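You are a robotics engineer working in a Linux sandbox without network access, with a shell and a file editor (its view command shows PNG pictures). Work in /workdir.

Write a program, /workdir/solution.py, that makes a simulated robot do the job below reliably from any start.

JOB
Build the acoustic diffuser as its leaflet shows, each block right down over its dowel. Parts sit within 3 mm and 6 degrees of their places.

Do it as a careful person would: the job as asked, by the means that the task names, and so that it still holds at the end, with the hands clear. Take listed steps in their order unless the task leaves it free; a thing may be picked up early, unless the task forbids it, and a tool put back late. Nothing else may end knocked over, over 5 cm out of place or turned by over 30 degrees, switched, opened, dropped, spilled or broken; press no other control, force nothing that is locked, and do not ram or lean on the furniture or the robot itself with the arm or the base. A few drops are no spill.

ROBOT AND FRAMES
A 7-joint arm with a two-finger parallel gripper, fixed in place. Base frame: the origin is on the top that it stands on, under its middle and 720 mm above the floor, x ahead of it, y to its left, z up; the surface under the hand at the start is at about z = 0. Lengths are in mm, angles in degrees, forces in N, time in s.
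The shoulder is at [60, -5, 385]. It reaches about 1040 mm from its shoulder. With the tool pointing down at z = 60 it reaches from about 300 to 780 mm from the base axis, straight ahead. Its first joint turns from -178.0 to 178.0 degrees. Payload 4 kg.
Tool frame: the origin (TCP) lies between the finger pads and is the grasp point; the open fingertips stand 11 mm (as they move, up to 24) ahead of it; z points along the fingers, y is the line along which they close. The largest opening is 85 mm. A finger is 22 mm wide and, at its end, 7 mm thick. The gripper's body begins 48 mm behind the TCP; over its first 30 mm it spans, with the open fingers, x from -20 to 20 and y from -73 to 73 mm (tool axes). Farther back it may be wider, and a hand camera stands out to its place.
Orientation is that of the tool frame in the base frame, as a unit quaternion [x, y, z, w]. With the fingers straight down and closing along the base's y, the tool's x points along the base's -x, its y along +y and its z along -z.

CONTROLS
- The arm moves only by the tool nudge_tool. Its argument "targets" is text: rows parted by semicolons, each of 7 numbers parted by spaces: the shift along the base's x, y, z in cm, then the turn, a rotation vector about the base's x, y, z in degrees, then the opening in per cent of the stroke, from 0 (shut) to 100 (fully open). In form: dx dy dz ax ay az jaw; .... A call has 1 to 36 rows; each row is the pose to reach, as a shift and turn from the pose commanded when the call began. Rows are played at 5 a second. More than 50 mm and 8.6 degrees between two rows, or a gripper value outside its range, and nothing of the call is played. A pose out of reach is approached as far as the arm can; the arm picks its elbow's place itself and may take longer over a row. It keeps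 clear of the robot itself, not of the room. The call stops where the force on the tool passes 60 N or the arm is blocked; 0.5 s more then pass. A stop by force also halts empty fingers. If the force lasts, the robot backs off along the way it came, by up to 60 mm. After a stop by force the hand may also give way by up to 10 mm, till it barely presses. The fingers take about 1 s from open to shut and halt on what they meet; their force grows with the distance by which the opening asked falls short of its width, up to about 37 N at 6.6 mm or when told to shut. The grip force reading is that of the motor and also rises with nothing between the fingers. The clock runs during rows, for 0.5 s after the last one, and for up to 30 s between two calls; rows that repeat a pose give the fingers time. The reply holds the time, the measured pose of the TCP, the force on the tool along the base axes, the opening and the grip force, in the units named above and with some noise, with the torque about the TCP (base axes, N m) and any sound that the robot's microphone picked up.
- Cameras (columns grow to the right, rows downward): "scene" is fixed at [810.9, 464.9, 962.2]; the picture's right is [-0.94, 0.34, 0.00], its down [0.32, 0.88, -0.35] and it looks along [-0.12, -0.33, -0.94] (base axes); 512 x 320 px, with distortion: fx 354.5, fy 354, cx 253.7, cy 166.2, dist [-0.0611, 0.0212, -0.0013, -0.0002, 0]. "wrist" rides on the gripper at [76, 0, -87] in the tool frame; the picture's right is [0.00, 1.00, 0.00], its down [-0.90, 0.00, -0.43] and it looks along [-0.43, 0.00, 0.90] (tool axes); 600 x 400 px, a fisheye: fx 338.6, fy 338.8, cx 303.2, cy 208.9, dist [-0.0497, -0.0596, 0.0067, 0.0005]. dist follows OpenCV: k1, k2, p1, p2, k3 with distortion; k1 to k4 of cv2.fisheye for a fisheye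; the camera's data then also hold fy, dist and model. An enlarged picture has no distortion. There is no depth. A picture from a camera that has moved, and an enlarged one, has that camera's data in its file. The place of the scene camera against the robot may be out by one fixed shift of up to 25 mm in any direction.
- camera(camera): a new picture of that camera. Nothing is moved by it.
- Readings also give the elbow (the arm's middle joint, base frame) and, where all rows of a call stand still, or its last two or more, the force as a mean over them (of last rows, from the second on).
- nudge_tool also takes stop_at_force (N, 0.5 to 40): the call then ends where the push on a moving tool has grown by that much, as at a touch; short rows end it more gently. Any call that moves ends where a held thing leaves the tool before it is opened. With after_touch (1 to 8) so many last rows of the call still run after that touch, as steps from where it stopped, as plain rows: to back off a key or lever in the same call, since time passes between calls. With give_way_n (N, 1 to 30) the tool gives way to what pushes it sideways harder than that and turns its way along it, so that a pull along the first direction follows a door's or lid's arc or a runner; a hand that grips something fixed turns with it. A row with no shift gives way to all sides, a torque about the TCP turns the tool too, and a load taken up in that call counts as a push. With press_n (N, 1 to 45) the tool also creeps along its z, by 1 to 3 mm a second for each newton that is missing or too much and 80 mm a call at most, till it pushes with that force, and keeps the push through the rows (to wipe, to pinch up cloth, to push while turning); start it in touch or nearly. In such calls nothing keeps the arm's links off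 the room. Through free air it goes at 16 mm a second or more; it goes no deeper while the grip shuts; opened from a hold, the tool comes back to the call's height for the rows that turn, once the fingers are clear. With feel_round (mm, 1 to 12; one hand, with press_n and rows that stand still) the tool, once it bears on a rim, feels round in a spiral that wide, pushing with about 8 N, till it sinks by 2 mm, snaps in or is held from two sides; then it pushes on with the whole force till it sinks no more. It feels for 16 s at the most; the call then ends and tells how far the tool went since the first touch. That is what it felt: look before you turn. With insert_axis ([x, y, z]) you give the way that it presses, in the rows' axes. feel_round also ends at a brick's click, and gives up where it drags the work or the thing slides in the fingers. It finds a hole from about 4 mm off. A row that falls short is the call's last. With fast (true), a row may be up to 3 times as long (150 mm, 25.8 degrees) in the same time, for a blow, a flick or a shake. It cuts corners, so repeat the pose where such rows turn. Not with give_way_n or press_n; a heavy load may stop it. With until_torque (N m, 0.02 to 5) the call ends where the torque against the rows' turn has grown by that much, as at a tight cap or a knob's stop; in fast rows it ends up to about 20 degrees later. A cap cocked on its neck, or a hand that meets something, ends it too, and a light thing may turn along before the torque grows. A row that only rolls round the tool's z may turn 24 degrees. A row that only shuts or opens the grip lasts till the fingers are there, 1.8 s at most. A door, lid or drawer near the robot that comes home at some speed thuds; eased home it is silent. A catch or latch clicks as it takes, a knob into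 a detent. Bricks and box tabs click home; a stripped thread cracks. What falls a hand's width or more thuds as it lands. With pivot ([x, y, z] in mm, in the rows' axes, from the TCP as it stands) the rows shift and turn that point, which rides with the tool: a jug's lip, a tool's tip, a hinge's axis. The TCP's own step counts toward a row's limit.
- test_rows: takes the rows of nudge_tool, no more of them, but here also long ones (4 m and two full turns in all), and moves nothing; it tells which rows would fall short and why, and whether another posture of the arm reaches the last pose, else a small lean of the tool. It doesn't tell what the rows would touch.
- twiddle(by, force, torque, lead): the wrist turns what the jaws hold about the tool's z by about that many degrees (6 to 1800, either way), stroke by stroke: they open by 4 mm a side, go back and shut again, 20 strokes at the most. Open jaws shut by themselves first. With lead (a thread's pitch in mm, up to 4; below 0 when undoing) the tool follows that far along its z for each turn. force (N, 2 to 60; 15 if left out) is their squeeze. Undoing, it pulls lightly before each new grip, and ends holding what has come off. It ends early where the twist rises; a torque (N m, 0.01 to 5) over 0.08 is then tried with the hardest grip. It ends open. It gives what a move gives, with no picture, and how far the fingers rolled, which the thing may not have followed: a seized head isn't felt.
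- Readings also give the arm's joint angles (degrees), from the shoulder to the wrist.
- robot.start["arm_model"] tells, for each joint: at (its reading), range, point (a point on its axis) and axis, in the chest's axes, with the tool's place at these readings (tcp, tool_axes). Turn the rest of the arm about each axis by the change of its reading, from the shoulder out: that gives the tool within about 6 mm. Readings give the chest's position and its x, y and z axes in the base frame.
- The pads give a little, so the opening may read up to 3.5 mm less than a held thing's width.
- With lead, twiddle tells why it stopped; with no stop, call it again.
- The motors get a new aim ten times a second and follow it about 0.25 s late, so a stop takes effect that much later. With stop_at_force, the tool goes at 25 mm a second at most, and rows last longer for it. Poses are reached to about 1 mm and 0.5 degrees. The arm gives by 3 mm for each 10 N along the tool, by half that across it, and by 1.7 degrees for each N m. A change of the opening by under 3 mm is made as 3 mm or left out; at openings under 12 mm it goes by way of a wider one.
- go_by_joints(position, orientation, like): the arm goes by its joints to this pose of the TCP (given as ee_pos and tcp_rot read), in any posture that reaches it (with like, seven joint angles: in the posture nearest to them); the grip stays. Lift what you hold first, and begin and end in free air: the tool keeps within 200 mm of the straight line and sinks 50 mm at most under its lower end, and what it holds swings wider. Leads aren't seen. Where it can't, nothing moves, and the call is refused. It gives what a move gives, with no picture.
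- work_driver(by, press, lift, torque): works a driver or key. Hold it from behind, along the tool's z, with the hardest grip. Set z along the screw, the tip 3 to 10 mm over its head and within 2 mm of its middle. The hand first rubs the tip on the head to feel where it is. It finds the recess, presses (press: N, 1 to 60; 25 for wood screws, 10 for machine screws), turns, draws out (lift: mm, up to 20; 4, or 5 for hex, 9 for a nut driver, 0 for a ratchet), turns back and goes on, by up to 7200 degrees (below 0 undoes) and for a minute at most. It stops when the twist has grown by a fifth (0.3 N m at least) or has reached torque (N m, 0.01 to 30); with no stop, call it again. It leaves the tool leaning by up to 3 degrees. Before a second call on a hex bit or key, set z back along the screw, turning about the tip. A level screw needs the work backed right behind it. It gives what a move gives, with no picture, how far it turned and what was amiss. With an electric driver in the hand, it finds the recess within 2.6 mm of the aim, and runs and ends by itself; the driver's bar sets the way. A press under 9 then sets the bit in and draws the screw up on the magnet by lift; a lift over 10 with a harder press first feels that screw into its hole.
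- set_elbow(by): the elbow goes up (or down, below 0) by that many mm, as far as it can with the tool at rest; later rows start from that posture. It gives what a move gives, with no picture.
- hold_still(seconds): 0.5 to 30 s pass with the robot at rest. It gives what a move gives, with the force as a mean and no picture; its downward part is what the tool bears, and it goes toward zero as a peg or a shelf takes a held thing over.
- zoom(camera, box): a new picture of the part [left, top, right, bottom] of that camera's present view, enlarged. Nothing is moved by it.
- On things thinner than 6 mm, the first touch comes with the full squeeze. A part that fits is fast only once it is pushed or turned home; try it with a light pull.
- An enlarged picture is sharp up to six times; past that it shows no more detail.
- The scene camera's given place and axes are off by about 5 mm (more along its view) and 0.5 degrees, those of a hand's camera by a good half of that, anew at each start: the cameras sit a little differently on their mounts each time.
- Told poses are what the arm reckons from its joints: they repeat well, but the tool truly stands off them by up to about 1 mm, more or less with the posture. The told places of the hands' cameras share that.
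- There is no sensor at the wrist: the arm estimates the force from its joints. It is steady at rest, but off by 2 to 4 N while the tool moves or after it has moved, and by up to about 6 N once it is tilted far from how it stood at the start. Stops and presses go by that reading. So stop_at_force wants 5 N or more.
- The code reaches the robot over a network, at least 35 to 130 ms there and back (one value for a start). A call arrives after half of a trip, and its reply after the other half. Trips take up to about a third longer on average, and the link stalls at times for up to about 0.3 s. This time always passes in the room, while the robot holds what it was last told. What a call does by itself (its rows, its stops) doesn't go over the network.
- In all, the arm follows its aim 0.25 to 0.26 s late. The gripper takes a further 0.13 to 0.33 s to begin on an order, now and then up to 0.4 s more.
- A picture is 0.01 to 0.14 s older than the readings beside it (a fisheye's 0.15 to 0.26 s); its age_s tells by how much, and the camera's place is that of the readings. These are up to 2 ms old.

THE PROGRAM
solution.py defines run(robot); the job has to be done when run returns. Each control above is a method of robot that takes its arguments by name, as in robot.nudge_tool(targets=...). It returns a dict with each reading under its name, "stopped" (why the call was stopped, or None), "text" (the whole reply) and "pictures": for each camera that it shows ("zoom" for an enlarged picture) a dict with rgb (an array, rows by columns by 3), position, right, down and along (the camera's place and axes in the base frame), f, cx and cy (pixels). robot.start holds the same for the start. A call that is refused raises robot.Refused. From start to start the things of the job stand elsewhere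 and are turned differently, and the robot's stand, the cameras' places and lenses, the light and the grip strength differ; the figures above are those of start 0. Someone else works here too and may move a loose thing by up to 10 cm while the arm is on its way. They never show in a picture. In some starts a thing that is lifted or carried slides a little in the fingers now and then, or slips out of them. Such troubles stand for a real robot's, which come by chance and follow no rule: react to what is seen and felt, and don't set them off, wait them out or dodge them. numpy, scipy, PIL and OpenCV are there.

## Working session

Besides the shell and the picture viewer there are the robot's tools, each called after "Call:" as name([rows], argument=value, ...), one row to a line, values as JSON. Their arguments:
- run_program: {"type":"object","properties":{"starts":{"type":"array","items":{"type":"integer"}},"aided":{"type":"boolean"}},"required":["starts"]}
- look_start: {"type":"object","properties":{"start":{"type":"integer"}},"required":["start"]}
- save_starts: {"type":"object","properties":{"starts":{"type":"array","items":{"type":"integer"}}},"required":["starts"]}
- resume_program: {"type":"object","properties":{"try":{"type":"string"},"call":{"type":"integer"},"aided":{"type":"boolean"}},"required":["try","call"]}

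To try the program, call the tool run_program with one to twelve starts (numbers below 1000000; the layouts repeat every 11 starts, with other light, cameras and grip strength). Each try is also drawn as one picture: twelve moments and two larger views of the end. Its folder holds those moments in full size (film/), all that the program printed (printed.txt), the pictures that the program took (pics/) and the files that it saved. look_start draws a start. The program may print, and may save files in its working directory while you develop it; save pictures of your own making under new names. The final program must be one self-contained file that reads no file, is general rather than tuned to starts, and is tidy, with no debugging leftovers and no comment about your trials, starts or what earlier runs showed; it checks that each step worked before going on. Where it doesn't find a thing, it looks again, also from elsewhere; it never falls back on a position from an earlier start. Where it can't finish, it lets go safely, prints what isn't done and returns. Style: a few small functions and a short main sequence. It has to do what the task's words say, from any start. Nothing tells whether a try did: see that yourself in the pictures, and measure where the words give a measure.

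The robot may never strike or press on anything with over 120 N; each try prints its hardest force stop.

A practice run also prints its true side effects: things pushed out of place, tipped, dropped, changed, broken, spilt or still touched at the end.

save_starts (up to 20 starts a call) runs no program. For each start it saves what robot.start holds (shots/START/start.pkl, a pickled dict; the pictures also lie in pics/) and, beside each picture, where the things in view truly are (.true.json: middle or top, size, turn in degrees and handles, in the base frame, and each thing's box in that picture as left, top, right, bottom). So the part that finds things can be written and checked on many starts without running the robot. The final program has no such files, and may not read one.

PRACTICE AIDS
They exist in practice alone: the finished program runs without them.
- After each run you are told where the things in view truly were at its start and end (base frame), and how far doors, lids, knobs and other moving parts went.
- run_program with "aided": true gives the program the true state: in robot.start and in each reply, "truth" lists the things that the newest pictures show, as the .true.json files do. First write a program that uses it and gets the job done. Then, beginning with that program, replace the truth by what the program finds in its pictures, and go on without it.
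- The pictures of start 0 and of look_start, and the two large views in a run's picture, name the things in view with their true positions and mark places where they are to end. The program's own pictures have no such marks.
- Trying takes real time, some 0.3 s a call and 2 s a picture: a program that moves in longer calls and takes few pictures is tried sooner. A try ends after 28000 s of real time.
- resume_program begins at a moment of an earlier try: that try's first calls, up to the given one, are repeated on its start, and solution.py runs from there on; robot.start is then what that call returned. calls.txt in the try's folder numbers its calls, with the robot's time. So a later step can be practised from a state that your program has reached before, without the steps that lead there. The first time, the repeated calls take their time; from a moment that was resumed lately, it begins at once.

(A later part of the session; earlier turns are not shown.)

View /workdir/runs/032_start203/film.png

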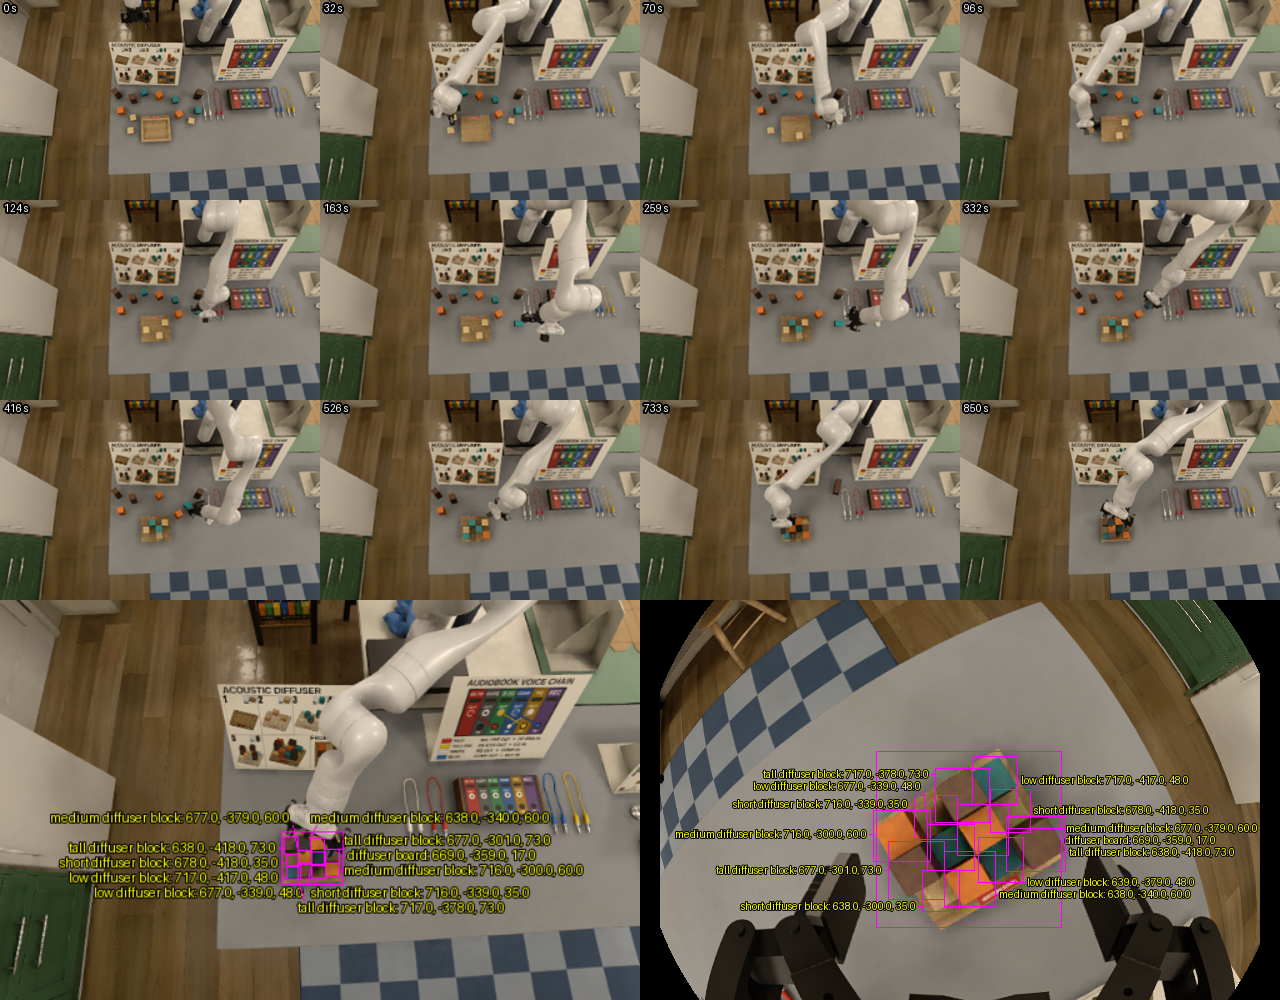

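```bash
cd /workdir && cat solution.py | sed -n 1,760p
```

```text
"""Build the acoustic diffuser: read the leaflet's plan, then set each block over its dowel.

Things are found by colour and measured by fitting their edges in enlarged pictures.
Lengths are in mm, angles in degrees and forces in N; poses are 4 x 4 matrices.
"""
import contextlib
import copy
import itertools
from functools import cache, cached_property

import cv2
import numpy as np
from scipy import ndimage
from scipy.optimize import least_squares
from scipy.spatial.transform import Rotation

# The kit. The kinds of block are listed in the order of the leaflet's steps.
HEIGHTS = {"short": 30.0, "low": 55.0, "medium": 80.0, "tall": 105.0}
SIDE, PITCH, ROUNDING = 38.0, 39.0, 0.8
FLOOR, RIM, DOWEL_TOP = 20.0, 28.0, 34.0
CELLS = [(column, row) for row in range(3) for column in range(4)]

# The robot.
SHOULDER = np.array([60.0, 0.0, 385.0])
UPPER_ARM, FOREARM, HAND = 421.0, 314.0, 310.0
WIDE_OPEN = 85.0
LEANS = (0, 8, 15, 20, 25, 30, 35)
LOOKOUT, CARRY = 330.0, 145.0

# How far a fit may leave its first guess: shifts along, then turns about, the thing's own axes.
ON_TABLE = (10, 10, 1.0, 0.3, 0.3, 10)
FALLEN = (3, 3, 3, 1, 1, 1)
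ANYHOW = (10, 10, 10, 10, 10, 10)
FREE = (10, 10, 10, 3, 3, 10)

UP = np.array([0.0, 0.0, 1.0])


class Trouble(Exception):
    """A step did not work out."""


# ---------------------------------------------------------------- geometry

def pose(position=(0, 0, 0), turn=(0, 0, 0)):
    """A pose from a position and either a rotation vector or a rotation matrix."""
    matrix = np.eye(4)
    matrix[:3, :3] = turn if np.ndim(turn) == 2 else cv2.Rodrigues(np.radians(turn))[0]
    matrix[:3, 3] = position
    return matrix


def spin(angle):
    return pose(turn=(0, 0, angle))


def about(centre, turn):
    """The motion that turns everything about a point."""
    return pose(centre, turn) @ pose(-centre)


def raised(place, by):
    return pose((0, 0, by)) @ place


def settled(place):
    """The pose in which a thing on the table comes to rest: upright, if it is near that."""
    return pose(place[:3, 3] * (1, 1, 0), (0, 0, bearing(place[:, 0]))) if place[2, 2] > 0.8 else place


def turn_of(matrix):
    return Rotation.from_matrix(matrix[:3, :3]).as_rotvec(degrees=True)


def apply(matrix, points):
    return np.atleast_2d(points) @ matrix[..., :3, :3].swapaxes(-1, -2) + matrix[..., None, :3, 3]


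def unit(vectors):
    return vectors / (np.linalg.norm(vectors, axis=-1, keepdims=True) + 1e-12)


def wrap(angle, period=360.0):
    return (angle + period / 2) % period - period / 2


def bearing(vector):
    return np.degrees(np.arctan2(vector[1], vector[0]))


def towards(angle):
    return spin(angle)[:3, 0]


def apart(a, b):
    """The horizontal distance between two poses."""
    return np.linalg.norm(a[:2, 3] - b[:2, 3])


def lattice(*axes):
    return np.array(list(itertools.product(*axes)), float)


def span(reach, step):
    return np.arange(-reach, reach + step / 2, step)


def box(low, high):
    """A solid box, as the matrix that maps the cube from -1 to 1 onto it."""
    return pose(np.add(low, high) / 2, np.diag(np.abs(np.subtract(high, low)) / 2))


def corners(boxes):
    return apply(boxes, lattice((-1, 1), (-1, 1), (-1, 1))).reshape(-1, 3)


def grown(boxes, by):
    boxes = boxes.copy()
    boxes[:, :3, :3] *= 1 + by / np.linalg.norm(boxes[:, :3, :3], axis=1, keepdims=True)
    return boxes


def hidden(points, eye, boxes):
    """For each point, whether a box stands between it and the eye."""
    inverse = np.linalg.inv(boxes)
    start = apply(inverse, points)
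    way = apply(inverse, eye) - start + 1e-9
    near, far = (-1 - start) / way, (1 - start) / way
    enter, leave = np.minimum(near, far).max(-1), np.maximum(near, far).min(-1)
    return ((leave > np.maximum(enter, 0)) & (enter < 1)).any(0)


def gap(these, those, most=25.0):
    """The least separation between two sets of boxes, up to the most that matters; below 0 where they overlap."""
    sizes = np.abs(these[:, None, :3, :3]).sum(-1) + np.abs(those[:, :3, :3]).sum(-1)
    near = np.nonzero((np.abs(these[:, None, :3, 3] - those[:, :3, 3]) - sizes).max(-1) < most)
    a, b = these[near[0], :3].swapaxes(1, 2), those[near[1], :3].swapaxes(1, 2)
    crossed = np.cross(a[:, :3, None], b[:, None, :3]).reshape(-1, 9, 3)
    axes = unit(np.concatenate([a[:, :3], b[:, :3], crossed + 1e-6], axis=1))
    along = np.abs(axes @ np.concatenate([a[:, 3:] - b[:, 3:], a[:, :3], b[:, :3]], axis=1).swapaxes(1, 2))
    return (along[..., 0] - along[..., 1:].sum(-1)).max(-1).min(initial=most)


# ---------------------------------------------------------------- shapes

def edge(start, end, face_a, face_b, rounding=ROUNDING, step=3.0):
    """Samples along an edge: place, direction, the normals of its two faces, and its rounding."""
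    length = np.linalg.norm(np.subtract(end, start))
    way = np.subtract(end, start) / length
    places = start + np.linspace(1.5, length - 1.5, int(length / step))[:, None] * way
    return np.hstack([places, np.tile([*way, *face_a, *face_b, rounding], (len(places), 1))])


def ring(x, y, z, side, facing=UP, **options):
    """The four edges of a level rectangle; their side faces look out (side 1), in (-1) or are none (0)."""
    points = np.array([(x[0], y[0], z), (x[1], y[0], z), (x[1], y[1], z), (x[0], y[1], z)], float)
    return [edge(a, b, facing, side * unit(np.cross(b - a, UP)) if side else facing, **options)
            for a, b in zip(points, np.roll(points, -1, axis=0))]


def cell_centre(cell):
    """A dowel's foot in the board's frame, whose -y side bears the label."""
    return np.array([(cell[0] - 1.5) * PITCH, (cell[1] - 1) * PITCH + 8, FLOOR])


def block_shape(height):
    """Solids and edges of a block; its origin is the mouth of its hole."""
    half = SIDE / 2
    sides = (-half, half)
    edges = ring(sides, sides, height, 1, step=2) + ring(sides, sides, 0, 1, -UP, step=2)
    edges += [edge((x, y, 0), (x, y, height), (x / half, 0, 0), (0, y / half, 0)) for x in sides for y in sides]
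    return np.array([box((-half, -half, 0), (half, half, height))]), np.vstack(edges)


def board_shape():
    """A tray with twelve dowels and, on its -y side, a ledge that bears the label."""
    x, y = 92.2, 80.7
    solids = [box((-x, -y, 0), (x, y, FLOOR))]
    solids += [box((left, 16 - y, FLOOR), (left + 14, y, RIM)) for left in (-x, x - 14)]
    solids += [box((-x, front, FLOOR), (x, front + 14, RIM)) for front in (16 - y, y - 14)]
    edges = ring((-x, x), (16 - y, y), RIM, 1, step=4) + ring((14 - x, x - 14), (30 - y, y - 14), RIM, -1, step=4)
    edges += [line for i, line in enumerate(ring((-x, x), (-y, 15 - y), FLOOR, 1, step=4)) if i != 2]
    for cell in CELLS:
        foot = cell_centre(cell)
        solids.append(box(foot - (4, 4, 0), foot + (4, 4, DOWEL_TOP - FLOOR)))
        edges += [[*(foot + 2.5 * towards(angle) + (DOWEL_TOP - FLOOR + 0.01) * UP), *towards(angle + 90), *UP, *UP, 0]
                  for angle in range(0, 360, 45)]
    return np.array(solids), np.vstack(edges)


SHEET = pose((0, -96.0, 4.0), (60, 0, 0))
PLAN = SHEET @ pose((127.0, 64.0, 0), np.diag((0.64, 0.64, 0)))


def leaflet_shape():
    """A sheet that leans on a stand; the plan on it is the board, drawn smaller."""
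    solids = [SHEET @ box((-210, 0, -4), (210, 302, 0)), box((-170, -15, 0), (170, 97, 130))]
    lines = ring((-210, 210), (0, 302), 0, 0, rounding=0, step=8)
    drawn = ring((-92.5, 92.5), (-81, 81), 0, 0, rounding=0, step=6)
    drawn += [edge((x, -50, 0), (x, 66, 0), UP, UP, 0, 6) for x in span(78, PITCH)]
    drawn += [edge((-78, y, 0), (78, y, 0), UP, UP, 0, 6) for y in span(58.5, PITCH) + 8]
    edges = np.vstack(lines + drawn)
    count = sum(map(len, lines))
    edges[:count, :3], edges[count:, :3] = apply(SHEET, edges[:count, :3]), apply(PLAN, edges[count:, :3])
    edges[:, 3:12] = (edges[:, 3:12].reshape(-1, 3) @ SHEET[:3, :3].T).reshape(-1, 9)
    return np.array(solids), edges


SHAPES = {"board": board_shape(), "leaflet": leaflet_shape(),
          **{kind: block_shape(height) for kind, height in HEIGHTS.items()}}
TABLE = np.array([box((-2000, -2000, -50), (2000, 2000, 0))])


def fingertip(opening):
    """How far the fingertips stand ahead of the TCP."""
    return np.sqrt(57.5 ** 2 - (opening / 2 - 5.7) ** 2) - 33


@cache
def finger_boxes(opening):
    pad, tip = opening / 2, fingertip(opening)
    parts = [((-11, pad, tip - 38), (11, pad + 7.5, tip)), ((-9, pad, tip - 38), (9, pad + 15, tip - 8)),
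             ((-15, pad, tip - 58), (15, pad + 32, tip - 37)),
             ((-20, 2 + 0.62 * pad, -85), (20, 60 + 0.3 * pad, tip - 52))]
    return np.array([box(np.multiply(low, (1, side, 1)), np.multiply(high, (1, side, 1)))
                     for low, high in parts for side in (-1, 1)] + [box((-32, -42, -85), (32, 42, -61))])


WRIST_BOXES = np.array([box((-39, -42, -145), (39, 42, -75)), box((-56, -24, -130), (-30, 24, -80)),
                        box((30, -16, -120), (98, 16, -80)), box((0, -47, -190), (80, 47, -145)),
                        box((-47, -47, -355), (47, 47, -135))])


class Thing:
    """A board, leaflet or block at a pose in the base frame; faith is the evidence for which end has the hole."""

    def __init__(self, kind, place):
        self.kind, self.pose, self.faith = kind, place, 0.0
        self.solids, self.edges = SHAPES[kind]

    def at(self, place):
        """A copy of the thing at another pose."""
        twin = copy.copy(self)
        twin.pose = place
        return twin

    def attach(self, kind, position):
        """Make an upright block part of this thing's shape."""
        solids, edges = SHAPES[kind]
        self.solids = np.concatenate([self.solids, pose(position) @ solids])
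        self.edges = np.vstack([self.edges, edges + np.pad(position, (0, 10))])

    @property
    def boxes(self):
        return self.pose @ self.solids

    @property
    def middle(self):
        return self.boxes[0, :3, 3]

    @property
    def standing(self):
        """Whether it stands upright on the table."""
        return self.pose[2, 2] > 0.996 and abs(self.pose[2, 3]) < 6


def boxes_of(things):
    return np.concatenate([thing.boxes for thing in things] + [np.empty((0, 4, 4))])


# ---------------------------------------------------------------- pictures

class Picture:
    """An enlarged (pinhole) picture, with the parts of the hand that stand in its view."""

    def __init__(self, data, mount=np.eye(4), hand=np.empty((0, 4, 4))):
        self.rgb = np.float32(data["rgb"])
        self.focus, self.centre = data["f"], np.array([data["cx"], data["cy"]])
        axes = Rotation.from_matrix(np.column_stack([data["right"], data["down"], data["along"]]))
        self.told = pose(data["position"], axes.as_matrix())
        self.pose, self.hand = self.told @ mount, hand

    @property
    def eye(self):
        return self.pose[:3, 3]

    def project(self, points):
        local = (points - self.eye) @ self.pose[:3, :3]
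        return self.centre + self.focus * local[..., :2] / np.maximum(local[..., 2:], 1e-3)

    def rays(self, pixels):
        return np.insert((pixels - self.centre) / self.focus, 2, 1, axis=-1) @ self.pose[:3, :3].T

    def shows(self, points, boxes):
        pixels = self.project(points)
        inside = ((pixels > 3) & (pixels < np.array(self.rgb.shape[1::-1]) - 4)).all(-1)
        return inside & ~hidden(points, self.eye, np.concatenate([self.hand, boxes]))

    def read(self, layer, points):
        """A layer's values where the points are seen; 0 outside the picture."""
        pixels = np.float32(self.project(points).reshape(-1, points.shape[-2], 2)).clip(-9, 9999)
        return cv2.remap(layer, pixels, None, cv2.INTER_NEAREST).reshape(points.shape[:-1] + layer.shape[2:])

    def silhouette(self, boxes):
        """A mask of what the boxes cover."""
        mask = np.zeros(self.rgb.shape[:2], np.float32)
        for solid in boxes:
            cv2.fillConvexPoly(mask, cv2.convexHull(np.int32(self.project(corners(solid)).clip(-9999, 9999))), 1)
        return mask

    def scale(self, point):
        """Pixels to the mm at a point."""
        return self.focus / np.linalg.norm(point - self.eye)

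    @cached_property
    def smooth(self):
        return cv2.GaussianBlur(self.rgb, (0, 0), 0.7)

    @cached_property
    def slopes(self):
        """The products xx, xy and yy of the colour gradient, levelled so that faint edges count too."""
        dx, dy = (cv2.Sobel(self.smooth, -1, *order) / 8 for order in ((1, 0), (0, 1)))
        products = np.dstack([(dx * dx).sum(2), (dx * dy).sum(2), (dy * dy).sum(2)])
        return products / (products[..., :1] + products[..., 2:] + 60)

    @cached_property
    def colours(self):
        """Masks of the kit's colours, judged against the picture's own greys. In glare, red clips, and then green."""
        log = np.log(self.smooth + 4)
        red, yellow, light = log[..., 0] - log[..., 1], log[..., 1] - log[..., 2], log.mean(2)
        grey = (np.abs(red - 0.05) < 0.13) & (np.abs(yellow - 0.08) < 0.16) & (light > np.log(60))
        red, yellow, light = (layer - np.median(layer[grey] if grey.any() else layer) for layer in (red, yellow, light))
        glaring, bleached = self.smooth[..., 0] > 245, self.smooth[..., :2].min(2) > 250
        wood = np.where(glaring, (red < 0.3) & (yellow < 0.42), (red > 0.07) & (red < 0.4) & (yellow > 1.45 * red))
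        wood &= yellow > np.where(bleached, 0.04, 0.16)
        warm = (red > 0.12) & ~wood
        orange = (warm & (red > 0.3) & (yellow + 0.45 * light > 0.3)) | (glaring & (yellow > 0.42))
        label = warm & (red > 0.25) & (yellow < 0.45 * red)
        masks = {"short": wood, "low": red < -0.3, "medium": orange, "label": label,
                 "tall": warm & ~orange & ~label & (light < -0.05),
                 "grey": (np.abs(red) < 0.1) & (np.abs(yellow) < 0.17) & (light > -1)}
        masks["block"] = np.any([masks[kind] for kind in HEIGHTS], axis=0)
        return {name: np.float32(mask) for name, mask in masks.items()}


# ---------------------------------------------------------------- fitting

def outline(thing, picture, others):
    """The thing's edge samples that face the camera: points, normals in the picture, weights, and which are seen."""
    places, ways, face_a, face_b, rounding = np.split(thing.edges, (3, 6, 9, 12), axis=1)
    eye = apply(np.linalg.inv(thing.pose), picture.eye)
    sight = unit(eye - places)
    facing = np.array([(face_a * sight).sum(1), (face_b * sight).sum(1)])
    crease = facing.min(0) > 0
    sideways = unit(np.cross(ways, sight))
    sideways *= np.sign((sideways * (face_a + face_b)).sum(1, keepdims=True))
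    bulge = np.where(crease[:, None], unit(face_a + face_b), sideways)
    front = (facing.max(0) > 0.02) & ~hidden(places, eye, grown(thing.solids, -0.5))
    points = apply(thing.pose, (places + rounding * (bulge - face_a - face_b))[front])
    along = unit(picture.project(points + 0.1 * ways[front] @ thing.pose[:3, :3].T) - picture.project(points))
< truncated lines 361-476 >
...block.kind] * (end > 0)]))
    facing = end * block.pose[:3, 2] @ unit(picture.eye - face.mean(0))
    if facing < 0.25 or not picture.shows(face, boxes_of(others)).all():
        return 0.0
    light = cv2.blur(np.log(picture.read(picture.smooth, face).sum(1) + 12).reshape(27, 27), (4, 4))
    beside = np.min([light[:11, 8:19], light[16:, 8:19], light[8:19, :11], light[8:19, 16:]], axis=0)
    depth = (beside - light[8:19, 8:19]).max()
    return end * (facing ** 2 if depth < 0.18 else -3 * min(depth, 0.5))


# ---------------------------------------------------------------- finding

def ground(centre, reach, step):
    """A grid of points on the table, as rows by columns by 3."""
    x, y = np.meshgrid(span(reach, step) + centre[0], span(reach, step) + centre[1])
    return np.dstack([x, y, np.zeros_like(x)])


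def stencil(points, weights, step):
    """A filter kernel that sums a ground map at the given points."""
    cells = np.rint(points[:, :2] / step).astype(int)
    reach = np.abs(cells).max()
    kernel = np.zeros((2 * reach + 1, 2 * reach + 1), np.float32)
    np.add.at(kernel, (cells[:, 1] + reach, cells[:, 0] + reach), weights)
    return kernel


def guess_board(picture, centre, reach):
    """The pose, up to a half turn, of the best board-sized patch of wood on the grey table, and its merit."""
    step = 4.0
    grid, colours = ground(centre, reach + 150, step), picture.colours
    solid = np.minimum(*(picture.read(colours["block"] + colours["label"], grid + z * UP) for z in (2, FLOOR)))
    wood = picture.read(colours["short"], grid + RIM * UP)
    points = lattice(span(112, step), span(100, step), [0])
    beyond = (np.abs(points[:, :2]) - (92.5, 81)).max(1)
    inner, rim, outer = beyond < 0, (beyond < 0) & (beyond > -24), beyond > 2
    found = []
    for angle in range(0, 180, 4):
        turned = apply(spin(angle), points)
        merit = cv2.filter2D(solid, -1, stencil(turned, 0.5 * inner / inner.sum() - outer / outer.sum(), step))
        merit += cv2.filter2D(wood, -1, stencil(turned, 0.5 * rim / rim.sum(), step))
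        found.append((merit.max(), pose(grid.reshape(-1, 3)[merit.argmax()], (0, 0, angle))))
    return max(found, key=lambda entry: entry[0])


def find_board(board, picture, others, centre):
    """The pose of the board within some 250 mm of the centre, or None."""
    guess = guess_board(picture, centre, 150)[1]
    trials = [board.at(guess @ spin(flip)) for flip in (0, 180)]
    match, seen, trial = max(((*settle(trial, picture, others, 12, 6, 2.0), trial) for trial in trials),
                             key=lambda entry: entry[0])
    return trial.pose if match > 0.75 and seen > 0.35 else None


def guess_blocks(picture, kind, centre):
    """Places where an upright block of this kind would fill its colour's patch."""
    grid, height = ground(centre, 540, 3.0), HEIGHTS[kind]
    filled = np.min([picture.read(picture.colours[name], grid + z * UP)
                     for name, z in (("block", 3), (kind, 0.6 * height), (kind, height - 1))], axis=0)
    merit = cv2.GaussianBlur(filled, (0, 0), 3.5) - 0.6 * cv2.blur(filled, (35, 35))
    peaks = (merit == cv2.dilate(merit, np.ones((9, 9)))) & (merit > 0.42)
    return grid[peaks][np.argsort(-merit[peaks])][:12]


def block_merit(block, picture, others, reach, angle):
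    """Fit a block; gives how well the picture bears it out (0 to 1), or None if too little of it is seen."""
    allowance = 0 if block.standing else 0.35
    match, seen = settle(block, picture, others, reach, angle)
    return min(match, colour_match(block, picture, others) + allowance) if seen > 0.5 else None


def guess_fallen(pictures, kind, known, lookalike, centre, reach):
    """Places where the pictures agree on a well-lit face of this kind's colour that no known thing accounts for.

    In front of the boxes that look alike, only a face that is brighter than they are counts.
    """
    centre, total, views = centre * (1, 1, 0), 0, 0.7
    grid = np.stack([ground(centre, reach, 4.0) + z * UP for z in range(30, 150, 8)])
    for picture in pictures:
        size = picture.scale(centre)
        clear = 1 - picture.silhouette(np.concatenate([picture.hand, grown(known, 3)]))
        lit = picture.smooth.sum(2) * picture.colours[kind] * clear
        hole, core = (cv2.getStructuringElement(cv2.MORPH_ELLIPSE, (int(mm * size) | 1,) * 2) for mm in (13, 18))
        lit = np.where(picture.silhouette(grown(lookalike, 3)), 0.7 * lit, cv2.morphologyEx(lit, cv2.MORPH_CLOSE, hole))
        faces = cv2.GaussianBlur(cv2.erode(lit, core), (0, 0), HEIGHTS[kind] / 5 * size)
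        total = total + picture.read(faces - cv2.GaussianBlur(faces, (0, 0), HEIGHTS[kind] * size), grid)
        views = views + picture.read(clear, grid)
    merit = total / views * np.exp(-np.sum(((grid - centre) / (reach, reach, 220)) ** 2, axis=-1))
    peaks = (merit == ndimage.maximum_filter(merit, (15, 11, 11))) & (merit > 0.3 * merit.max())
    return grid[peaks][np.argsort(-merit[peaks])]


def fit_fallen(kind, face, pictures, others):
    """The block, lying any way, that best fits the pictures below this face, after how well each bears it out."""
    block = Thing(kind, pose(face - (0, 0, 19 + HEIGHTS[kind] / 2)))
    turns = [Rotation.from_euler("ZYZ", (yaw, tilt, spun), degrees=True).as_rotvec(degrees=True)
             for tilt in range(0, 91, 15) for spun in range(0, 90, 15)
             for yaw in np.arange(0, 360, 15 / np.sin(np.radians(tilt + 1)))]
    sketch = block.at(block.pose)
    sketch.edges = block.edges[::4]
    places = search(sketch, pictures, [], [about(block.middle, turn) @ block.pose for turn in turns],
                    lattice(span(15, 3), span(15, 3), span(12, 4)), 4)
    fits = []
    for place in places[:10]:
        nearby = [about(block.at(place).middle, turn) @ place for turn in lattice(*[span(6, 6)] * 3)]
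        trial = block.at(search(sketch.at(place), pictures, [], nearby, lattice(*[span(4, 2)] * 3), 2)[0])
        for _ in range(2):
            match, seen = refine(trial, pictures, others, ANYHOW)
        fits.append((match * min(seen / 1.5, 1), trial))
    block = max(fits, key=lambda entry: entry[0])[1]
    matches, seen = np.transpose([refine(block.at(block.pose), [picture], others, FALLEN) for picture in pictures])
    return matches @ seen / max(seen.sum(), 1.5), block


def plan_points(cells, x=(0,), y=(0,)):
    """Points of the plan's cells in the leaflet's frame."""
    return apply(PLAN, np.array([cell_centre(cell) + offset for cell in cells for offset in lattice(x, y, [0])]))


def find_leaflet(picture, others):
    """The leaflet, found by laying its plan over the picture's colours with each teal patch as each cell, or None."""
    colours = picture.colours
    labels, count = ndimage.label(cv2.erode(colours["low"], np.ones((3, 3))))
    if not count:
        return None
    patches = np.array(ndimage.center_of_mass(labels > 0, labels, range(1, count + 1)))[:, ::-1]
    rays, cells = picture.rays(patches)[:40], plan_points(CELLS)
    spots = picture.eye + rays[:, None] * ((cells[:, 2] - picture.eye[2]) / rays[:, 2:])[..., None]
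    frame = apply(PLAN, np.vstack([lattice((-85, 85), span(70, 35), [0]), lattice(span(40, 40), (-58, 74), [0])]))
    margin = apply(PLAN, np.vstack([lattice((-102, 102), span(70, 35), [0]), lattice(span(60, 30), [-90], [0])]))
    found = []
    for angle in range(0, 360, 3):
        origins = (spots - apply(spin(angle), cells)).reshape(-1, 1, 3)
        merit = sum(picture.read(colours[name], origins + apply(spin(angle), points)).mean(1)
                    for name, points in (("short", frame), ("grey", margin)))
        merit += sum(picture.read(colours[kind], origins + apply(spin(angle), cells)).sum(1).clip(0, 3) / 6
                     for kind in HEIGHTS)
        merit *= (picture.eye - origins[:, 0]) @ towards(angle - 90) > 0
        found.append((merit.max(), pose(origins[merit.argmax(), 0], (0, 0, angle))))
    leaflet = Thing("leaflet", max(found, key=lambda entry: entry[0])[1])
    match, seen = settle(leaflet, picture, others, 16, 9, 2.0)
    return leaflet if match > 0.75 and seen > 0.45 else None


def plan_votes(leaflet, picture, others):
    """For each cell of the plan and each kind of block, the share of the cell seen in that kind's colour."""
    points = apply(leaflet.pose, plan_points(CELLS, span(10, 10), span(10, 10)))
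    seen = picture.shows(points, grown(boxes_of(others), 3))
    return np.array([(picture.read(picture.colours[kind], points) * seen).reshape(len(CELLS), -1).mean(1)
                     for kind in HEIGHTS]).T


def fit_mount(sightings):
    """The hand camera's true pose in its told one that makes views of the board agree, and their misfit."""
    points = corners(SHAPES["board"][0][:1])
    seen = [apply(np.linalg.inv(picture.pose) @ board.pose, points) for picture, board in sightings]
    first = sightings[0][1].pose

    def misfits(x):
        mount, board = pose(x[:3], x[3:6]), pose((first[0, 3] + x[6], first[1, 3] + x[7], x[8]), x[9:])
        placed = apply(board @ spin(bearing(first[:, 0])), points)
        errors = [apply(picture.told @ mount, local) - placed for (picture, _), local in zip(sightings, seen)]
        return np.r_[np.ravel(errors) / 1.5, x / (4, 4, 4, 0.5, 0.5, 0.5, 100, 100, 0.3, 0.1, 0.1, 100)]

    fit = least_squares(misfits, np.zeros(12), loss="soft_l1")
    return pose(fit.x[:3], fit.x[3:6]), 1.5 * np.abs(fit.fun[:-12]).max()


# ---------------------------------------------------------------- the arm

def tool_pose(position, heading, lean):
    """The fingers point down, leaning towards the heading, which is also the camera's side."""
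    return pose(position) @ spin(heading) @ pose(turn=(0, -lean, 0)) @ pose(turn=(180, 0, 0))


def stance(tool):
    """A tool pose's heading and lean."""
    heading = bearing(tool[:3, 1]) + 90
    return heading, np.degrees(np.arctan2(tool[:3, 2] @ towards(heading), -tool[2, 2]))


def backed(tool, by):
    """The tool, drawn back as steeply upward as the fingers allow."""
    return pose(by * unit(UP - tool[2, 1] * tool[:3, 1])) @ tool


def azimuth(position):
    return bearing(position[:2] - SHOULDER[:2])


def roll(tool):
    """The heading as seen from the shoulder; the last joint stands at about this angle."""
    return wrap(stance(tool)[0] - azimuth(tool[:3, 3]))


def wrist_and_elbow(tool):
    wrist = tool[:3, 3] - HAND * tool[:3, 2]
    line, length = unit(wrist - SHOULDER), np.linalg.norm(wrist - SHOULDER)
    along = min((UPPER_ARM ** 2 - FOREARM ** 2 + length ** 2) / (2 * length), UPPER_ARM)
    return wrist, SHOULDER + along * line + np.sqrt(UPPER_ARM ** 2 - along ** 2) * unit(UP - line[2] * line)


def reach_margin(tool):
    """About how many mm the pose lies within the arm's easy reach."""
    wrist, elbow = wrist_and_elbow(tool)
    stretch = np.linalg.norm(wrist - SHOULDER)
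    bend = np.degrees(np.arccos(unit(wrist - elbow) @ tool[:3, 2]))
    return min(722 - stretch, stretch - 280, 4 * (112 - bend))


def within_reach(tool):
    """The pose, drawn towards the middle of the arm's range as far as is needed."""
    outward = towards(azimuth(tool[:3, 3]))
    sign = np.sign(480 - (wrist_and_elbow(tool)[0] - SHOULDER) @ outward)
    for _ in range(80):
        if reach_margin(tool) > 0:
            break
        tool = pose(5 * sign * outward) @ tool
    return tool


def forearm_box(tool):
    wrist, elbow = wrist_and_elbow(tool)
    way = unit(elbow - wrist)
    side = unit(np.cross(way, UP + 1e-3))
    return pose(wrist, np.column_stack([side, np.cross(way, side), way])) @ box((-50, -50, 0), (50, 50, FOREARM))[None]


def arm_boxes(tool, opening):
    return np.concatenate([tool @ finger_boxes(opening), tool @ WRIST_BOXES, forearm_box(tool)])


def straight(start, end, step):
    """Poses along a straight line, at most one step and one row's turn apart."""
    shift, turn = end[:3, 3] - start[:3, 3], turn_of(end @ np.linalg.inv(start))
    count = int(max(np.linalg.norm(shift) / step, np.linalg.norm(turn) / 8)) + 1
    return [pose(start[:3, 3] + t * shift, pose(turn=t * turn)[:3, :3] @ start[:3, :3])
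            for t in np.arange(1, count + 1) / count]


def swing(start, end, last_joint):
    """Poses on an arc round the base, along which the last joint unwinds and the arm stays within reach."""
    a, b = (np.array([azimuth(tool[:3, 3]), roll(tool), stance(tool)[1],
                      np.linalg.norm(tool[:2, 3] - SHOULDER[:2]), tool[2, 3]]) for tool in (start, end))
    a[1] = last_joint + wrap(a[1] - last_joint)
    around, rolled, leant, out, up = b - a
    count = int(max(np.hypot(around + rolled, leant) / 7, np.linalg.norm([14 * around, out, up]) / 35)) + 1
    return [within_reach(tool_pose(SHOULDER * (1, 1, 0) + out * towards(around) + up * UP, around + rolled, leant))
            for around, rolled, leant, out, up in np.linspace(a, b, count + 1)[1:]]


class Arm:
    """The robot's controls, in terms of poses in the base frame."""

    def __init__(self, robot):
        self.robot, self.lens = robot, robot.start["pictures"]["wrist"]
        self.jaw, self.aim, self.mount = robot.start["opening"], None, np.eye(4)
        self.take(robot.start)
        self.camera = np.linalg.inv(self.pose) @ Picture(self.lens).told

    def take(self, reply):
        """Note a reply's readings. The aim is kept within the play that the arm leaves around it."""
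        self.pose = pose(reply["ee_pos"], Rotation.from_quat(reply["tcp_rot"]).as_matrix())
        self.opening, self.elbow, self.stopped = reply["opening"], reply["elbow"], reply["stopped"]
        _, _, upper_arm, _, forearm, wrist, self.last_joint = reply["joint angles"]
        self.twisted = abs(upper_arm) > 90 or abs(forearm) > 90 or wrist < -10
        aim = self.pose if self.aim is None else self.aim
        turn = pose(turn=turn_of(aim @ np.linalg.inv(self.pose)).clip(-0.35, 0.35))
        self.aim = pose(self.pose[:3, 3] + (aim - self.pose)[:3, 3].clip(-0.8, 0.8), (turn @ self.pose)[:3, :3])

    def follow(self, poses, **options):
        """Play the poses as rows; tells whether the last one was reached without a stop."""
        for first in range(0, len(poses), 36):
            batch = poses[first:first + 36]
            rows = [[*(row - self.aim)[:3, 3] / 10, *turn_of(row @ np.linalg.inv(self.aim)), min(self.jaw / 0.85, 100)]
                    for row in batch]
            text = "; ".join(" ".join(f"{value:.4f}" for value in row) for row in rows)
            try:
                reply = self.robot.nudge_tool(targets=text, **options)
            except self.robot.Refused as refusal:
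                raise Trouble("a move was refused") from refusal
            self.aim = batch[-1]
            self.take(reply)
            miss = np.linalg.inv(batch[-1]) @ self.pose
            if self.stopped or np.linalg.norm(miss[:3, 3]) > 8 or np.linalg.norm(turn_of(miss)) > 4:
```

```bash
cd /workdir && sed -n 760,1130p solution.py
```

```text
            if self.stopped or np.linalg.norm(miss[:3, 3]) > 8 or np.linalg.norm(turn_of(miss)) > 4:
                return False
        return True

    def glide(self, *targets, step=40.0, **options):
        """Go through the targets on straight lines and come to rest."""
        legs = [straight(start, end, step) for start, end in zip([self.aim, *targets], targets)]
        return self.follow([*itertools.chain(*legs), targets[-1]], **options)

    def untwist(self):
        """Rise high above everything and there take up the plain posture, elbow up and wrist unrolled."""
        self.glide(within_reach(raised(self.aim, 450 - self.aim[2, 3])))
        around = azimuth(self.aim[:3, 3])
        goal = tool_pose(SHOULDER * (1, 1, 0) + 480 * towards(around) + 450 * UP, around, 15)
        with contextlib.suppress(self.robot.Refused):
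            self.take(self.robot.go_by_joints(position=goal[:3, 3].tolist(), like=[around, 30, 0, 70, 0, 70, 0],
                                              orientation=Rotation.from_matrix(goal[:3, :3]).as_quat().tolist()))

    def lift_elbow(self):
        """Raise the elbow if it has sunk towards the things on the table."""
        room = min(wrist_and_elbow(self.pose)[1][2], 520) - self.elbow[2]
        if room > 30:
            with contextlib.suppress(self.robot.Refused):
                self.take(self.robot.set_elbow(by=room))

    def grip(self, opening):
        self.jaw = opening
        self.follow([self.aim])

    def look(self, points=None):
        """An enlarged picture from the hand camera that takes in the points, or else all that it can."""
        wide = lattice((-9, 9), (-9, 9), [1])
        local = unit(wide if points is None else apply(np.linalg.inv(self.pose @ self.camera), points))
        pixels = (self.lens["cx"], self.lens["cy"]) + self.lens["f"] * np.arccos(local[:, 2:]) * unit(local[:, :2])
        rows, columns = self.lens["rgb"].shape[:2]
        limits = np.array([(columns - rows) / 2, 0]), np.array([(columns + rows) / 2, rows])
        low, high = (pixels.min(0) - 8).clip(limits[0], limits[1] - 100), pixels.max(0) + 8
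        high = high.clip(low + 100, limits[1])
        data = self.robot.zoom(camera="wrist", box=[int(v) for v in (*low, *high)])["pictures"]["zoom"]
        return Picture(data, self.mount, grown(self.pose @ finger_boxes(self.opening), 1.5))


# ---------------------------------------------------------------- what stands where

class Bench:
    """What is known of the things on the table, kept up to date from the hand camera's pictures."""

    def __init__(self, board):
        self.board, self.board_found = board, True
        self.leaflet = self.held = self.mishap = None
        self.placed, self.loose, self.homes, self.shunned, self.searched = {}, [], [], [], []
        self.votes = np.zeros((len(CELLS), len(HEIGHTS)))

    def besides(self, *things):
        known = (self.board if self.board_found else None, self.leaflet, self.held, *self.loose)
        return [thing for thing in known if thing and thing not in things]

    def obstacles(self, *things):
        return np.concatenate([boxes_of(self.besides(self.held, *things)), TABLE])

    def plan(self):
        """The kind of block for each cell, or None while the leaflet's plan is in doubt."""
        second, first = np.sort(self.votes)[:, -2:].T
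        kinds = [list(HEIGHTS)[index] for index in self.votes.argmax(1)]
        sure = (first > 2 * second + 0.5).all() and all(kinds.count(kind) == 3 for kind in HEIGHTS)
        return dict(zip(CELLS, kinds)) if sure else None

    def seat(self, cell):
        return self.board.pose @ pose(cell_centre(cell))

    def every(self, kind):
        """All known things of a kind, be they loose, held or in their places."""
        return ([thing for thing in self.besides() if thing.kind == kind]
                + [Thing(kind, self.seat(cell)) for cell in self.placed if self.placed[cell] == kind])

    def unset(self, kind):
        """How many blocks of a kind are not yet in their places."""
        return 3 - list(self.placed.values()).count(kind)

    def lacks(self, kind):
        return len(self.every(kind)) < 3

    def complete(self):
        return self.board_found and self.leaflet and self.plan() and not any(map(self.lacks, HEIGHTS))

    def free_cells(self, kind):
        return [cell for cell, wanted in self.plan().items() if wanted == kind and cell not in self.placed]

    def on_board(self):
        """The loose blocks that lie on the board."""
        above = self.board.pose @ box((-80, -66, 0), (80, 70, 300))[None]
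        return [block for block in self.loose if gap(block.boxes, above) < 0]

    def admit(self, block):
        """Count a loose block as placed if it sits right down in a free cell of its kind; tells whether it does."""
        for cell in self.free_cells(block.kind):
            error = np.linalg.inv(self.seat(cell)) @ block.pose
            if np.abs(error[:3, 3]).max() < 2.8 and error[2, 2] > 0.998 and abs(wrap(bearing(error[:, 0]), 90)) < 4:
                self.loose.remove(block)
                self.placed[cell] = block.kind
                self.board.attach(block.kind, cell_centre(cell))
                return True
        return False

    def lose(self, block):
        """Forget a block that may now lie any way near where it was."""
        self.loose = [other for other in self.loose if other is not block]
        self.mishap = block.middle

    def track_board(self, picture):
        """Follow the board; tells whether this picture gives its pose. Behind a held block, a clear corner will do."""
        others = self.besides(self.board)
        trial = self.board.at(self.board.pose)
        match, seen = settle(trial, picture, others, 4, 2, 1.0)
        if (match > 0.6 and seen > 0.2) or (self.held and match > 0.85 and seen > 0.1):
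            place = trial.pose
        elif self.board_found and seen <= 0.2:
            return False
        else:
            place = find_board(self.board, picture, others, self.board.middle)
        self.board_found = place is not None
        if self.board_found:
            self.board.pose = place
        return self.board_found

    def track_leaflet(self, picture):
        others = self.besides(self.leaflet)
        if self.leaflet:
            match, seen = settle(self.leaflet.at(self.leaflet.pose), picture, others, 4, 2, 2.0)
            if match < 0.5 and seen > 0.3:
                self.leaflet = None
        self.leaflet = self.leaflet or find_leaflet(picture, others)
        if self.leaflet and not self.plan():
            self.votes += plan_votes(self.leaflet, picture, others)

    def check_ends(self, block, picture):
        """Turn the block's pose over if the pictures show its hole at the other end."""
        block.faith = min(block.faith, 1) + hole_evidence(block, picture, self.besides(block))
        if block.faith < 0:
            block.pose, block.faith = block.pose @ pose(HEIGHTS[block.kind] * UP, (180, 0, 0)), -block.faith

    def track_blocks(self, picture):
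        """Follow the loose blocks and forget those that are gone; gives the ones that do not look as they should."""
        doubted = []
        for block in list(self.loose):
            others = self.besides(block)
            for reach, angle, needed in ((5, 6, 0.6), (21, 45, 0.7)):
                trial = block.at(block.pose)
                merit = block_merit(trial, picture, others, reach, angle)
                if merit is None:
                    break
                if merit > needed:
                    block.pose = trial.pose
                    self.check_ends(block, picture)
                    break
            else:
                doubted.append(block)
                if colour_match(block, picture, others) < 0.45:
                    self.loose.remove(block)
        return doubted

    def find_standing(self, picture, kind):
        for spot in guess_blocks(picture, kind, self.board.middle):
            block, others = Thing(kind, pose(spot)), self.besides()
            if self.lacks(kind) and gap(block.boxes, boxes_of(others)) > -15:
                merit = block_merit(block, picture, others, 12, 45)
                if merit is not None and merit > 0.7 and gap(block.boxes, boxes_of(others)) > -4:
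                    self.loose.append(block)
                    self.homes.append(block.pose[:3, 3] * (1, 1, 0))

    def find_seated(self, picture):
        """Count in the missing blocks that a close picture of the board shows sitting in their cells."""
        for cell, kind in self.plan().items():
            if cell not in self.placed and self.lacks(kind):
                block, others = Thing(kind, self.seat(cell)), self.besides()
                match, seen = refine(block, [picture], others, FALLEN)
                if match > 0.78 and seen > 0.5 and colour_match(block, picture, others) > 0.35:
                    self.loose.append(block)
                    self.admit(block)

    def suspects(self, pictures, kind, centre, reach):
        """Where a lost block may lie; the likeliest places that were searched least come first."""
        known, lookalike = self.every(kind) + self.every("leaflet"), self.every("board") if kind == "short" else []
        faces = guess_fallen(pictures, kind, boxes_of(known), boxes_of(lookalike), centre, reach)[:6]
        return sorted(faces, key=lambda face: sum(np.linalg.norm((face - old)[:2]) < 25 for old in self.searched))[:2]

    def find_fallen(self, pictures, kind, centre):
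        """Add the block, lying any way or over a dowel, that close pictures from several sides show near the centre."""
        for face in self.suspects(pictures, kind, centre, 40):
            merit, block = fit_fallen(kind, face, pictures, self.besides())
            if merit > 0.73 and gap(block.boxes, self.obstacles()) > FLOOR - DOWEL_TOP - 3:
                block.pose = settled(block.pose) if block.standing else block.pose
                self.loose.append(block)
                for picture in pictures:
                    self.check_ends(block, picture)
                return self.plan() and self.admit(block)

    def observe(self, picture):
        """Bring everything up to date; gives the loose blocks that are in doubt."""
        self.track_leaflet(picture)
        self.track_board(picture)
        doubted = self.track_blocks(picture)
        for kind in filter(self.lacks, HEIGHTS):
            if self.mishap is None:
                self.find_standing(picture, kind)
        return doubted

    def free_spots(self, block, shy_of):
        """The roomiest places, handy for the arm, among and between those where blocks have stood."""
        obstacles = np.concatenate([boxes_of(self.besides(block)), grown(boxes_of(shy_of), 70)])
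        column = box((-20, -20, 0), (20, 20, 100))
        spots, chosen = [(a + b) / 2 for a, b in itertools.combinations_with_replacement(self.homes, 2)], []
        room = [gap(pose(spot) @ column[None], obstacles, 60) for spot in spots]
        for index in np.argsort(0.15 * np.abs(np.linalg.norm(spots, axis=1) - 550) - room):
            if room[index] > 15 and all(np.linalg.norm(spots[index] - other) > 50 for other in chosen):
                chosen.append(spots[index])
        return chosen[:5]


# ---------------------------------------------------------------- planning

def pinch(place, lean, width=SIDE, short_by=0.0):
    """The tool's pose that closes along a place's y, with the fingertips just past its origin."""
    deeper = max(0, 7.5 - 11 * abs(np.sin(np.radians(lean)))) - short_by
    return place @ tool_pose((0, 0, 0), 0, lean) @ pose((0, 0, deeper - fingertip(width)))


def grasp(kind, lean, inset=12.0, short_by=0.0):
    """A grasp across a block, near the end that it comes from, as the tool's pose in the block's frame."""
    return pinch(pose((HEIGHTS[kind] - inset if abs(lean) <= 90 else inset) * UP), lean, SIDE, short_by)


def fitting_grasps(kind):
    """Grasps by the head, with which a block can be set between its neighbours; each comes after its worth."""
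    return [(0, grasp(kind, lean)) for lean in LEANS]


def rough_grasps(kind, short_bys=(0, 10)):
    """Grasps from all sides, deep or shallow, across the block or from end to end; each comes after its worth."""
    height, grasps = HEIGHTS[kind], []
    for lean, short_by in itertools.product(range(-180, 180, 15), short_bys):
        grasps.append((-0.7 * short_by, grasp(kind, lean, 12, short_by)))
        if 45 <= abs(lean) <= 135 and height > SIDE:
            grasps.append((2 - 0.7 * short_by, grasp(kind, lean, height / 2, short_by)))
        if 0 <= lean < 90 and height < WIDE_OPEN:
            middles = [pose(height / 2 * UP, (turn, 0, 0)) for turn in (-90, 90)]
            grasps += [(-height / 5 - 0.7 * short_by, pinch(middle, lean, height, short_by)) for middle in middles]
    return grasps


def askew(grasps):
    """The grasps across a block, turned off square about its axis; they reach blocks that lie too far out."""
    return [(worth, spin(skew) @ grip) for worth, grip in grasps for skew in (-25, 25) if abs(grip[2, 1]) < 0.7]


def skew_of(grip):
    return -np.degrees(np.arcsin(2 * grip[0, 1] * grip[1, 1])) / 2


def width_of(block, grip):
    return HEIGHTS[block.kind] if abs(grip[2, 1]) > 0.7 else SIDE


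def breadth_of(block, grip):
    """The width of the block between the pads, from corner to corner if the grasp is askew."""
    return round(width_of(block, grip) * np.abs(towards(skew_of(grip))).sum())


def opening_for(block, grip):
    return min(breadth_of(block, grip) + 10, WIDE_OPEN)


def wrist_allows(tool):
    lean = stance(tool)[1]
    return -50 < lean < 65 and abs(tool[2, 1]) < 0.75 and abs(roll(tool)) + 0.6 * max(lean - 15, 0) < 150


def comfort(bench, block, place, grip):
    """How well the arm can come down to the block at this place; minus infinity if not, or through unknown space."""
    tool = place @ grip
    if not wrist_allows(tool):
        return -np.inf
    column, slant = [backed(tool, by) for by in (0, 20, 45, 80, 130)], np.degrees(np.arccos(-tool[2, 2].clip(-1, 1)))
    astray = np.linalg.norm((wrist_and_elbow(tool)[0] - [bench.board.middle, *bench.homes])[:, :2], axis=1).min()
    if (slant > 37 and astray > 170) or min(reach_margin(column[0]), reach_margin(column[-1])) < 0:
        return -np.inf
    hand = np.concatenate([finger_boxes(opening_for(block, grip)), WRIST_BOXES])
    room = gap(np.concatenate([*(stage @ hand for stage in column), forearm_box(tool)]), bench.obstacles(block))
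    failures = sum(apart(tool, bad) < 20 and np.abs(tool - bad)[:3, :3].max() < 0.3 for bad in bench.shunned)
    return -np.inf if room < 1.5 else -40 / room - 0.1 * slant - 0.01 * abs(roll(tool)) - 20 * failures


def best_turn(bench, block, place, grip):
    """Of a block's four like poses at a place, the one that is easiest on the arm, after that ease."""
    turned = [place @ spin(angle) for angle in range(0, 360, 90)]
    return max(((comfort(bench, block, twin, grip), twin) for twin in turned), key=lambda entry: entry[0])


def best_goal(bench, block, goals, grip):
    """Of goals that come after their worth, the best one for this grasp: its merit, index and pose."""
    best = (-np.inf, None, None)
    for index, (worth, goal) in sorted(enumerate(goals), key=lambda entry: -entry[1][0]):
        if worth > best[0]:
            ease, place = best_turn(bench, block, goal, grip)
            best = max(best, (worth + ease, index, place), key=lambda entry: entry[0])
    return best


def best_move(bench, blocks, grasps, goals):
    """The block, turned to suit, the grasp and the goal's index that make the best move, or None."""
    moves = []
    for block, (worth, grip) in itertools.product(blocks, grasps):
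        ease, place = best_turn(bench, block, block.pose, grip)
        if np.isfinite(ease):
            merit, index, _ = best_goal(bench, block, goals, grip)
            moves.append((worth + ease + merit, block, place, grip, index))
    merit, block, place, grip, index = max(moves, key=lambda entry: entry[0], default=(-np.inf, *[None] * 4))
    if not np.isfinite(merit):
        return None
    block.pose = place
    return block, grip, index


def resting_poses(block, spots, tilt):
    """The block's poses on the table, at each spot and turned every way, with its axis so far from upright."""
    for spot, turn in itertools.product(spots, range(0, 360 if tilt % 180 else 90, 30)):
        place = pose(spot, (0, 0, azimuth(spot) + turn)) @ pose(turn=(0, tilt, 0)) @ pose(-block.solids[0, :3, 3])
        yield raised(place, -corners(place @ block.solids)[:, 2].min())


def rests(bench, block, shy_of):
    """Poses to leave the block in, each after its worth: the fewer and easier the moves on to upright, the better.

    A squat block may be left leaning on an edge, from which it settles upright.
    """
    def eases(place, grasps):
        return [worth + best_turn(bench, block, place, grip)[0] for worth, grip in grasps]

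    spots, others = bench.free_spots(block, shy_of), boxes_of(bench.besides(block))
    fitting, rough = fitting_grasps(block.kind)[:3], rough_grasps(block.kind, [0])
    found = [(tilt, place) for tilt in ((0, 30, 90, 180) if HEIGHTS[block.kind] < SIDE else (0, 90, 180))
             for place in resting_poses(block, spots, tilt) if gap(place @ block.solids, others) > 12]
    if not found:
        return []
    worth = np.array([max(-60, *eases(settled(place), fitting)) - tilt / 2 if tilt < 45 else -np.inf
                      for tilt, place in found])
    ease = np.array([eases(place, rough) for _, place in found])
    for _ in range(4):
        worth = np.maximum(worth, (ease + (ease + worth[:, None]).max(0)).max(1) - 70)
    return [(value, place) for value, (_, place) in zip(worth, found)]


def vantages(centre, last_joint):
    """Poses that look down on a place with the hand turned three ways, then from all round it."""
    side = 1 if last_joint > 0 else -1
    spots = [(centre, turn * side) for turn in (100, 0, -100)]
    spots += [(centre + reach * towards(azimuth(centre) + side * around), side * turn)
              for reach, shift in ((170, 0), (300, 45))
              for around, turn in ((-90 + shift, -45), (180 + shift, 0), (90 + shift, 45), (shift, 0))]
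    return [within_reach(tool_pose(spot * (1, 1, 0) + LOOKOUT * UP, azimuth(spot) + turn, 28)) for spot, turn in spots]


def close_vantages(target, camera, obstacles):
    """Three poses, as far apart as may be, from which the hand camera has a free, slanting view of the target."""
    views, slants_and_leans = [], ((42, 48), (30, 36), (15, 28), (-15, 3), (-30, -12))
    for turn, (slant, lean) in itertools.product(range(-120, 121, 30), slants_and_leans):
        heading = azimuth(target) + turn
        eye = target * (1, 1, 0) + 420 * UP - 390 * np.tan(np.radians(slant)) * towards(heading)
        tool = tool_pose(eye, heading, lean) @ pose(-camera[:3, 3])
        bent = (unit(np.subtract(*wrist_and_elbow(tool))) - tool[:3, 2]) @ towards(azimuth(target)) > 0.15
        if bent and wrist_allows(tool) and reach_margin(tool) > 10 and gap(arm_boxes(tool, WIDE_OPEN), obstacles) > 20:
```

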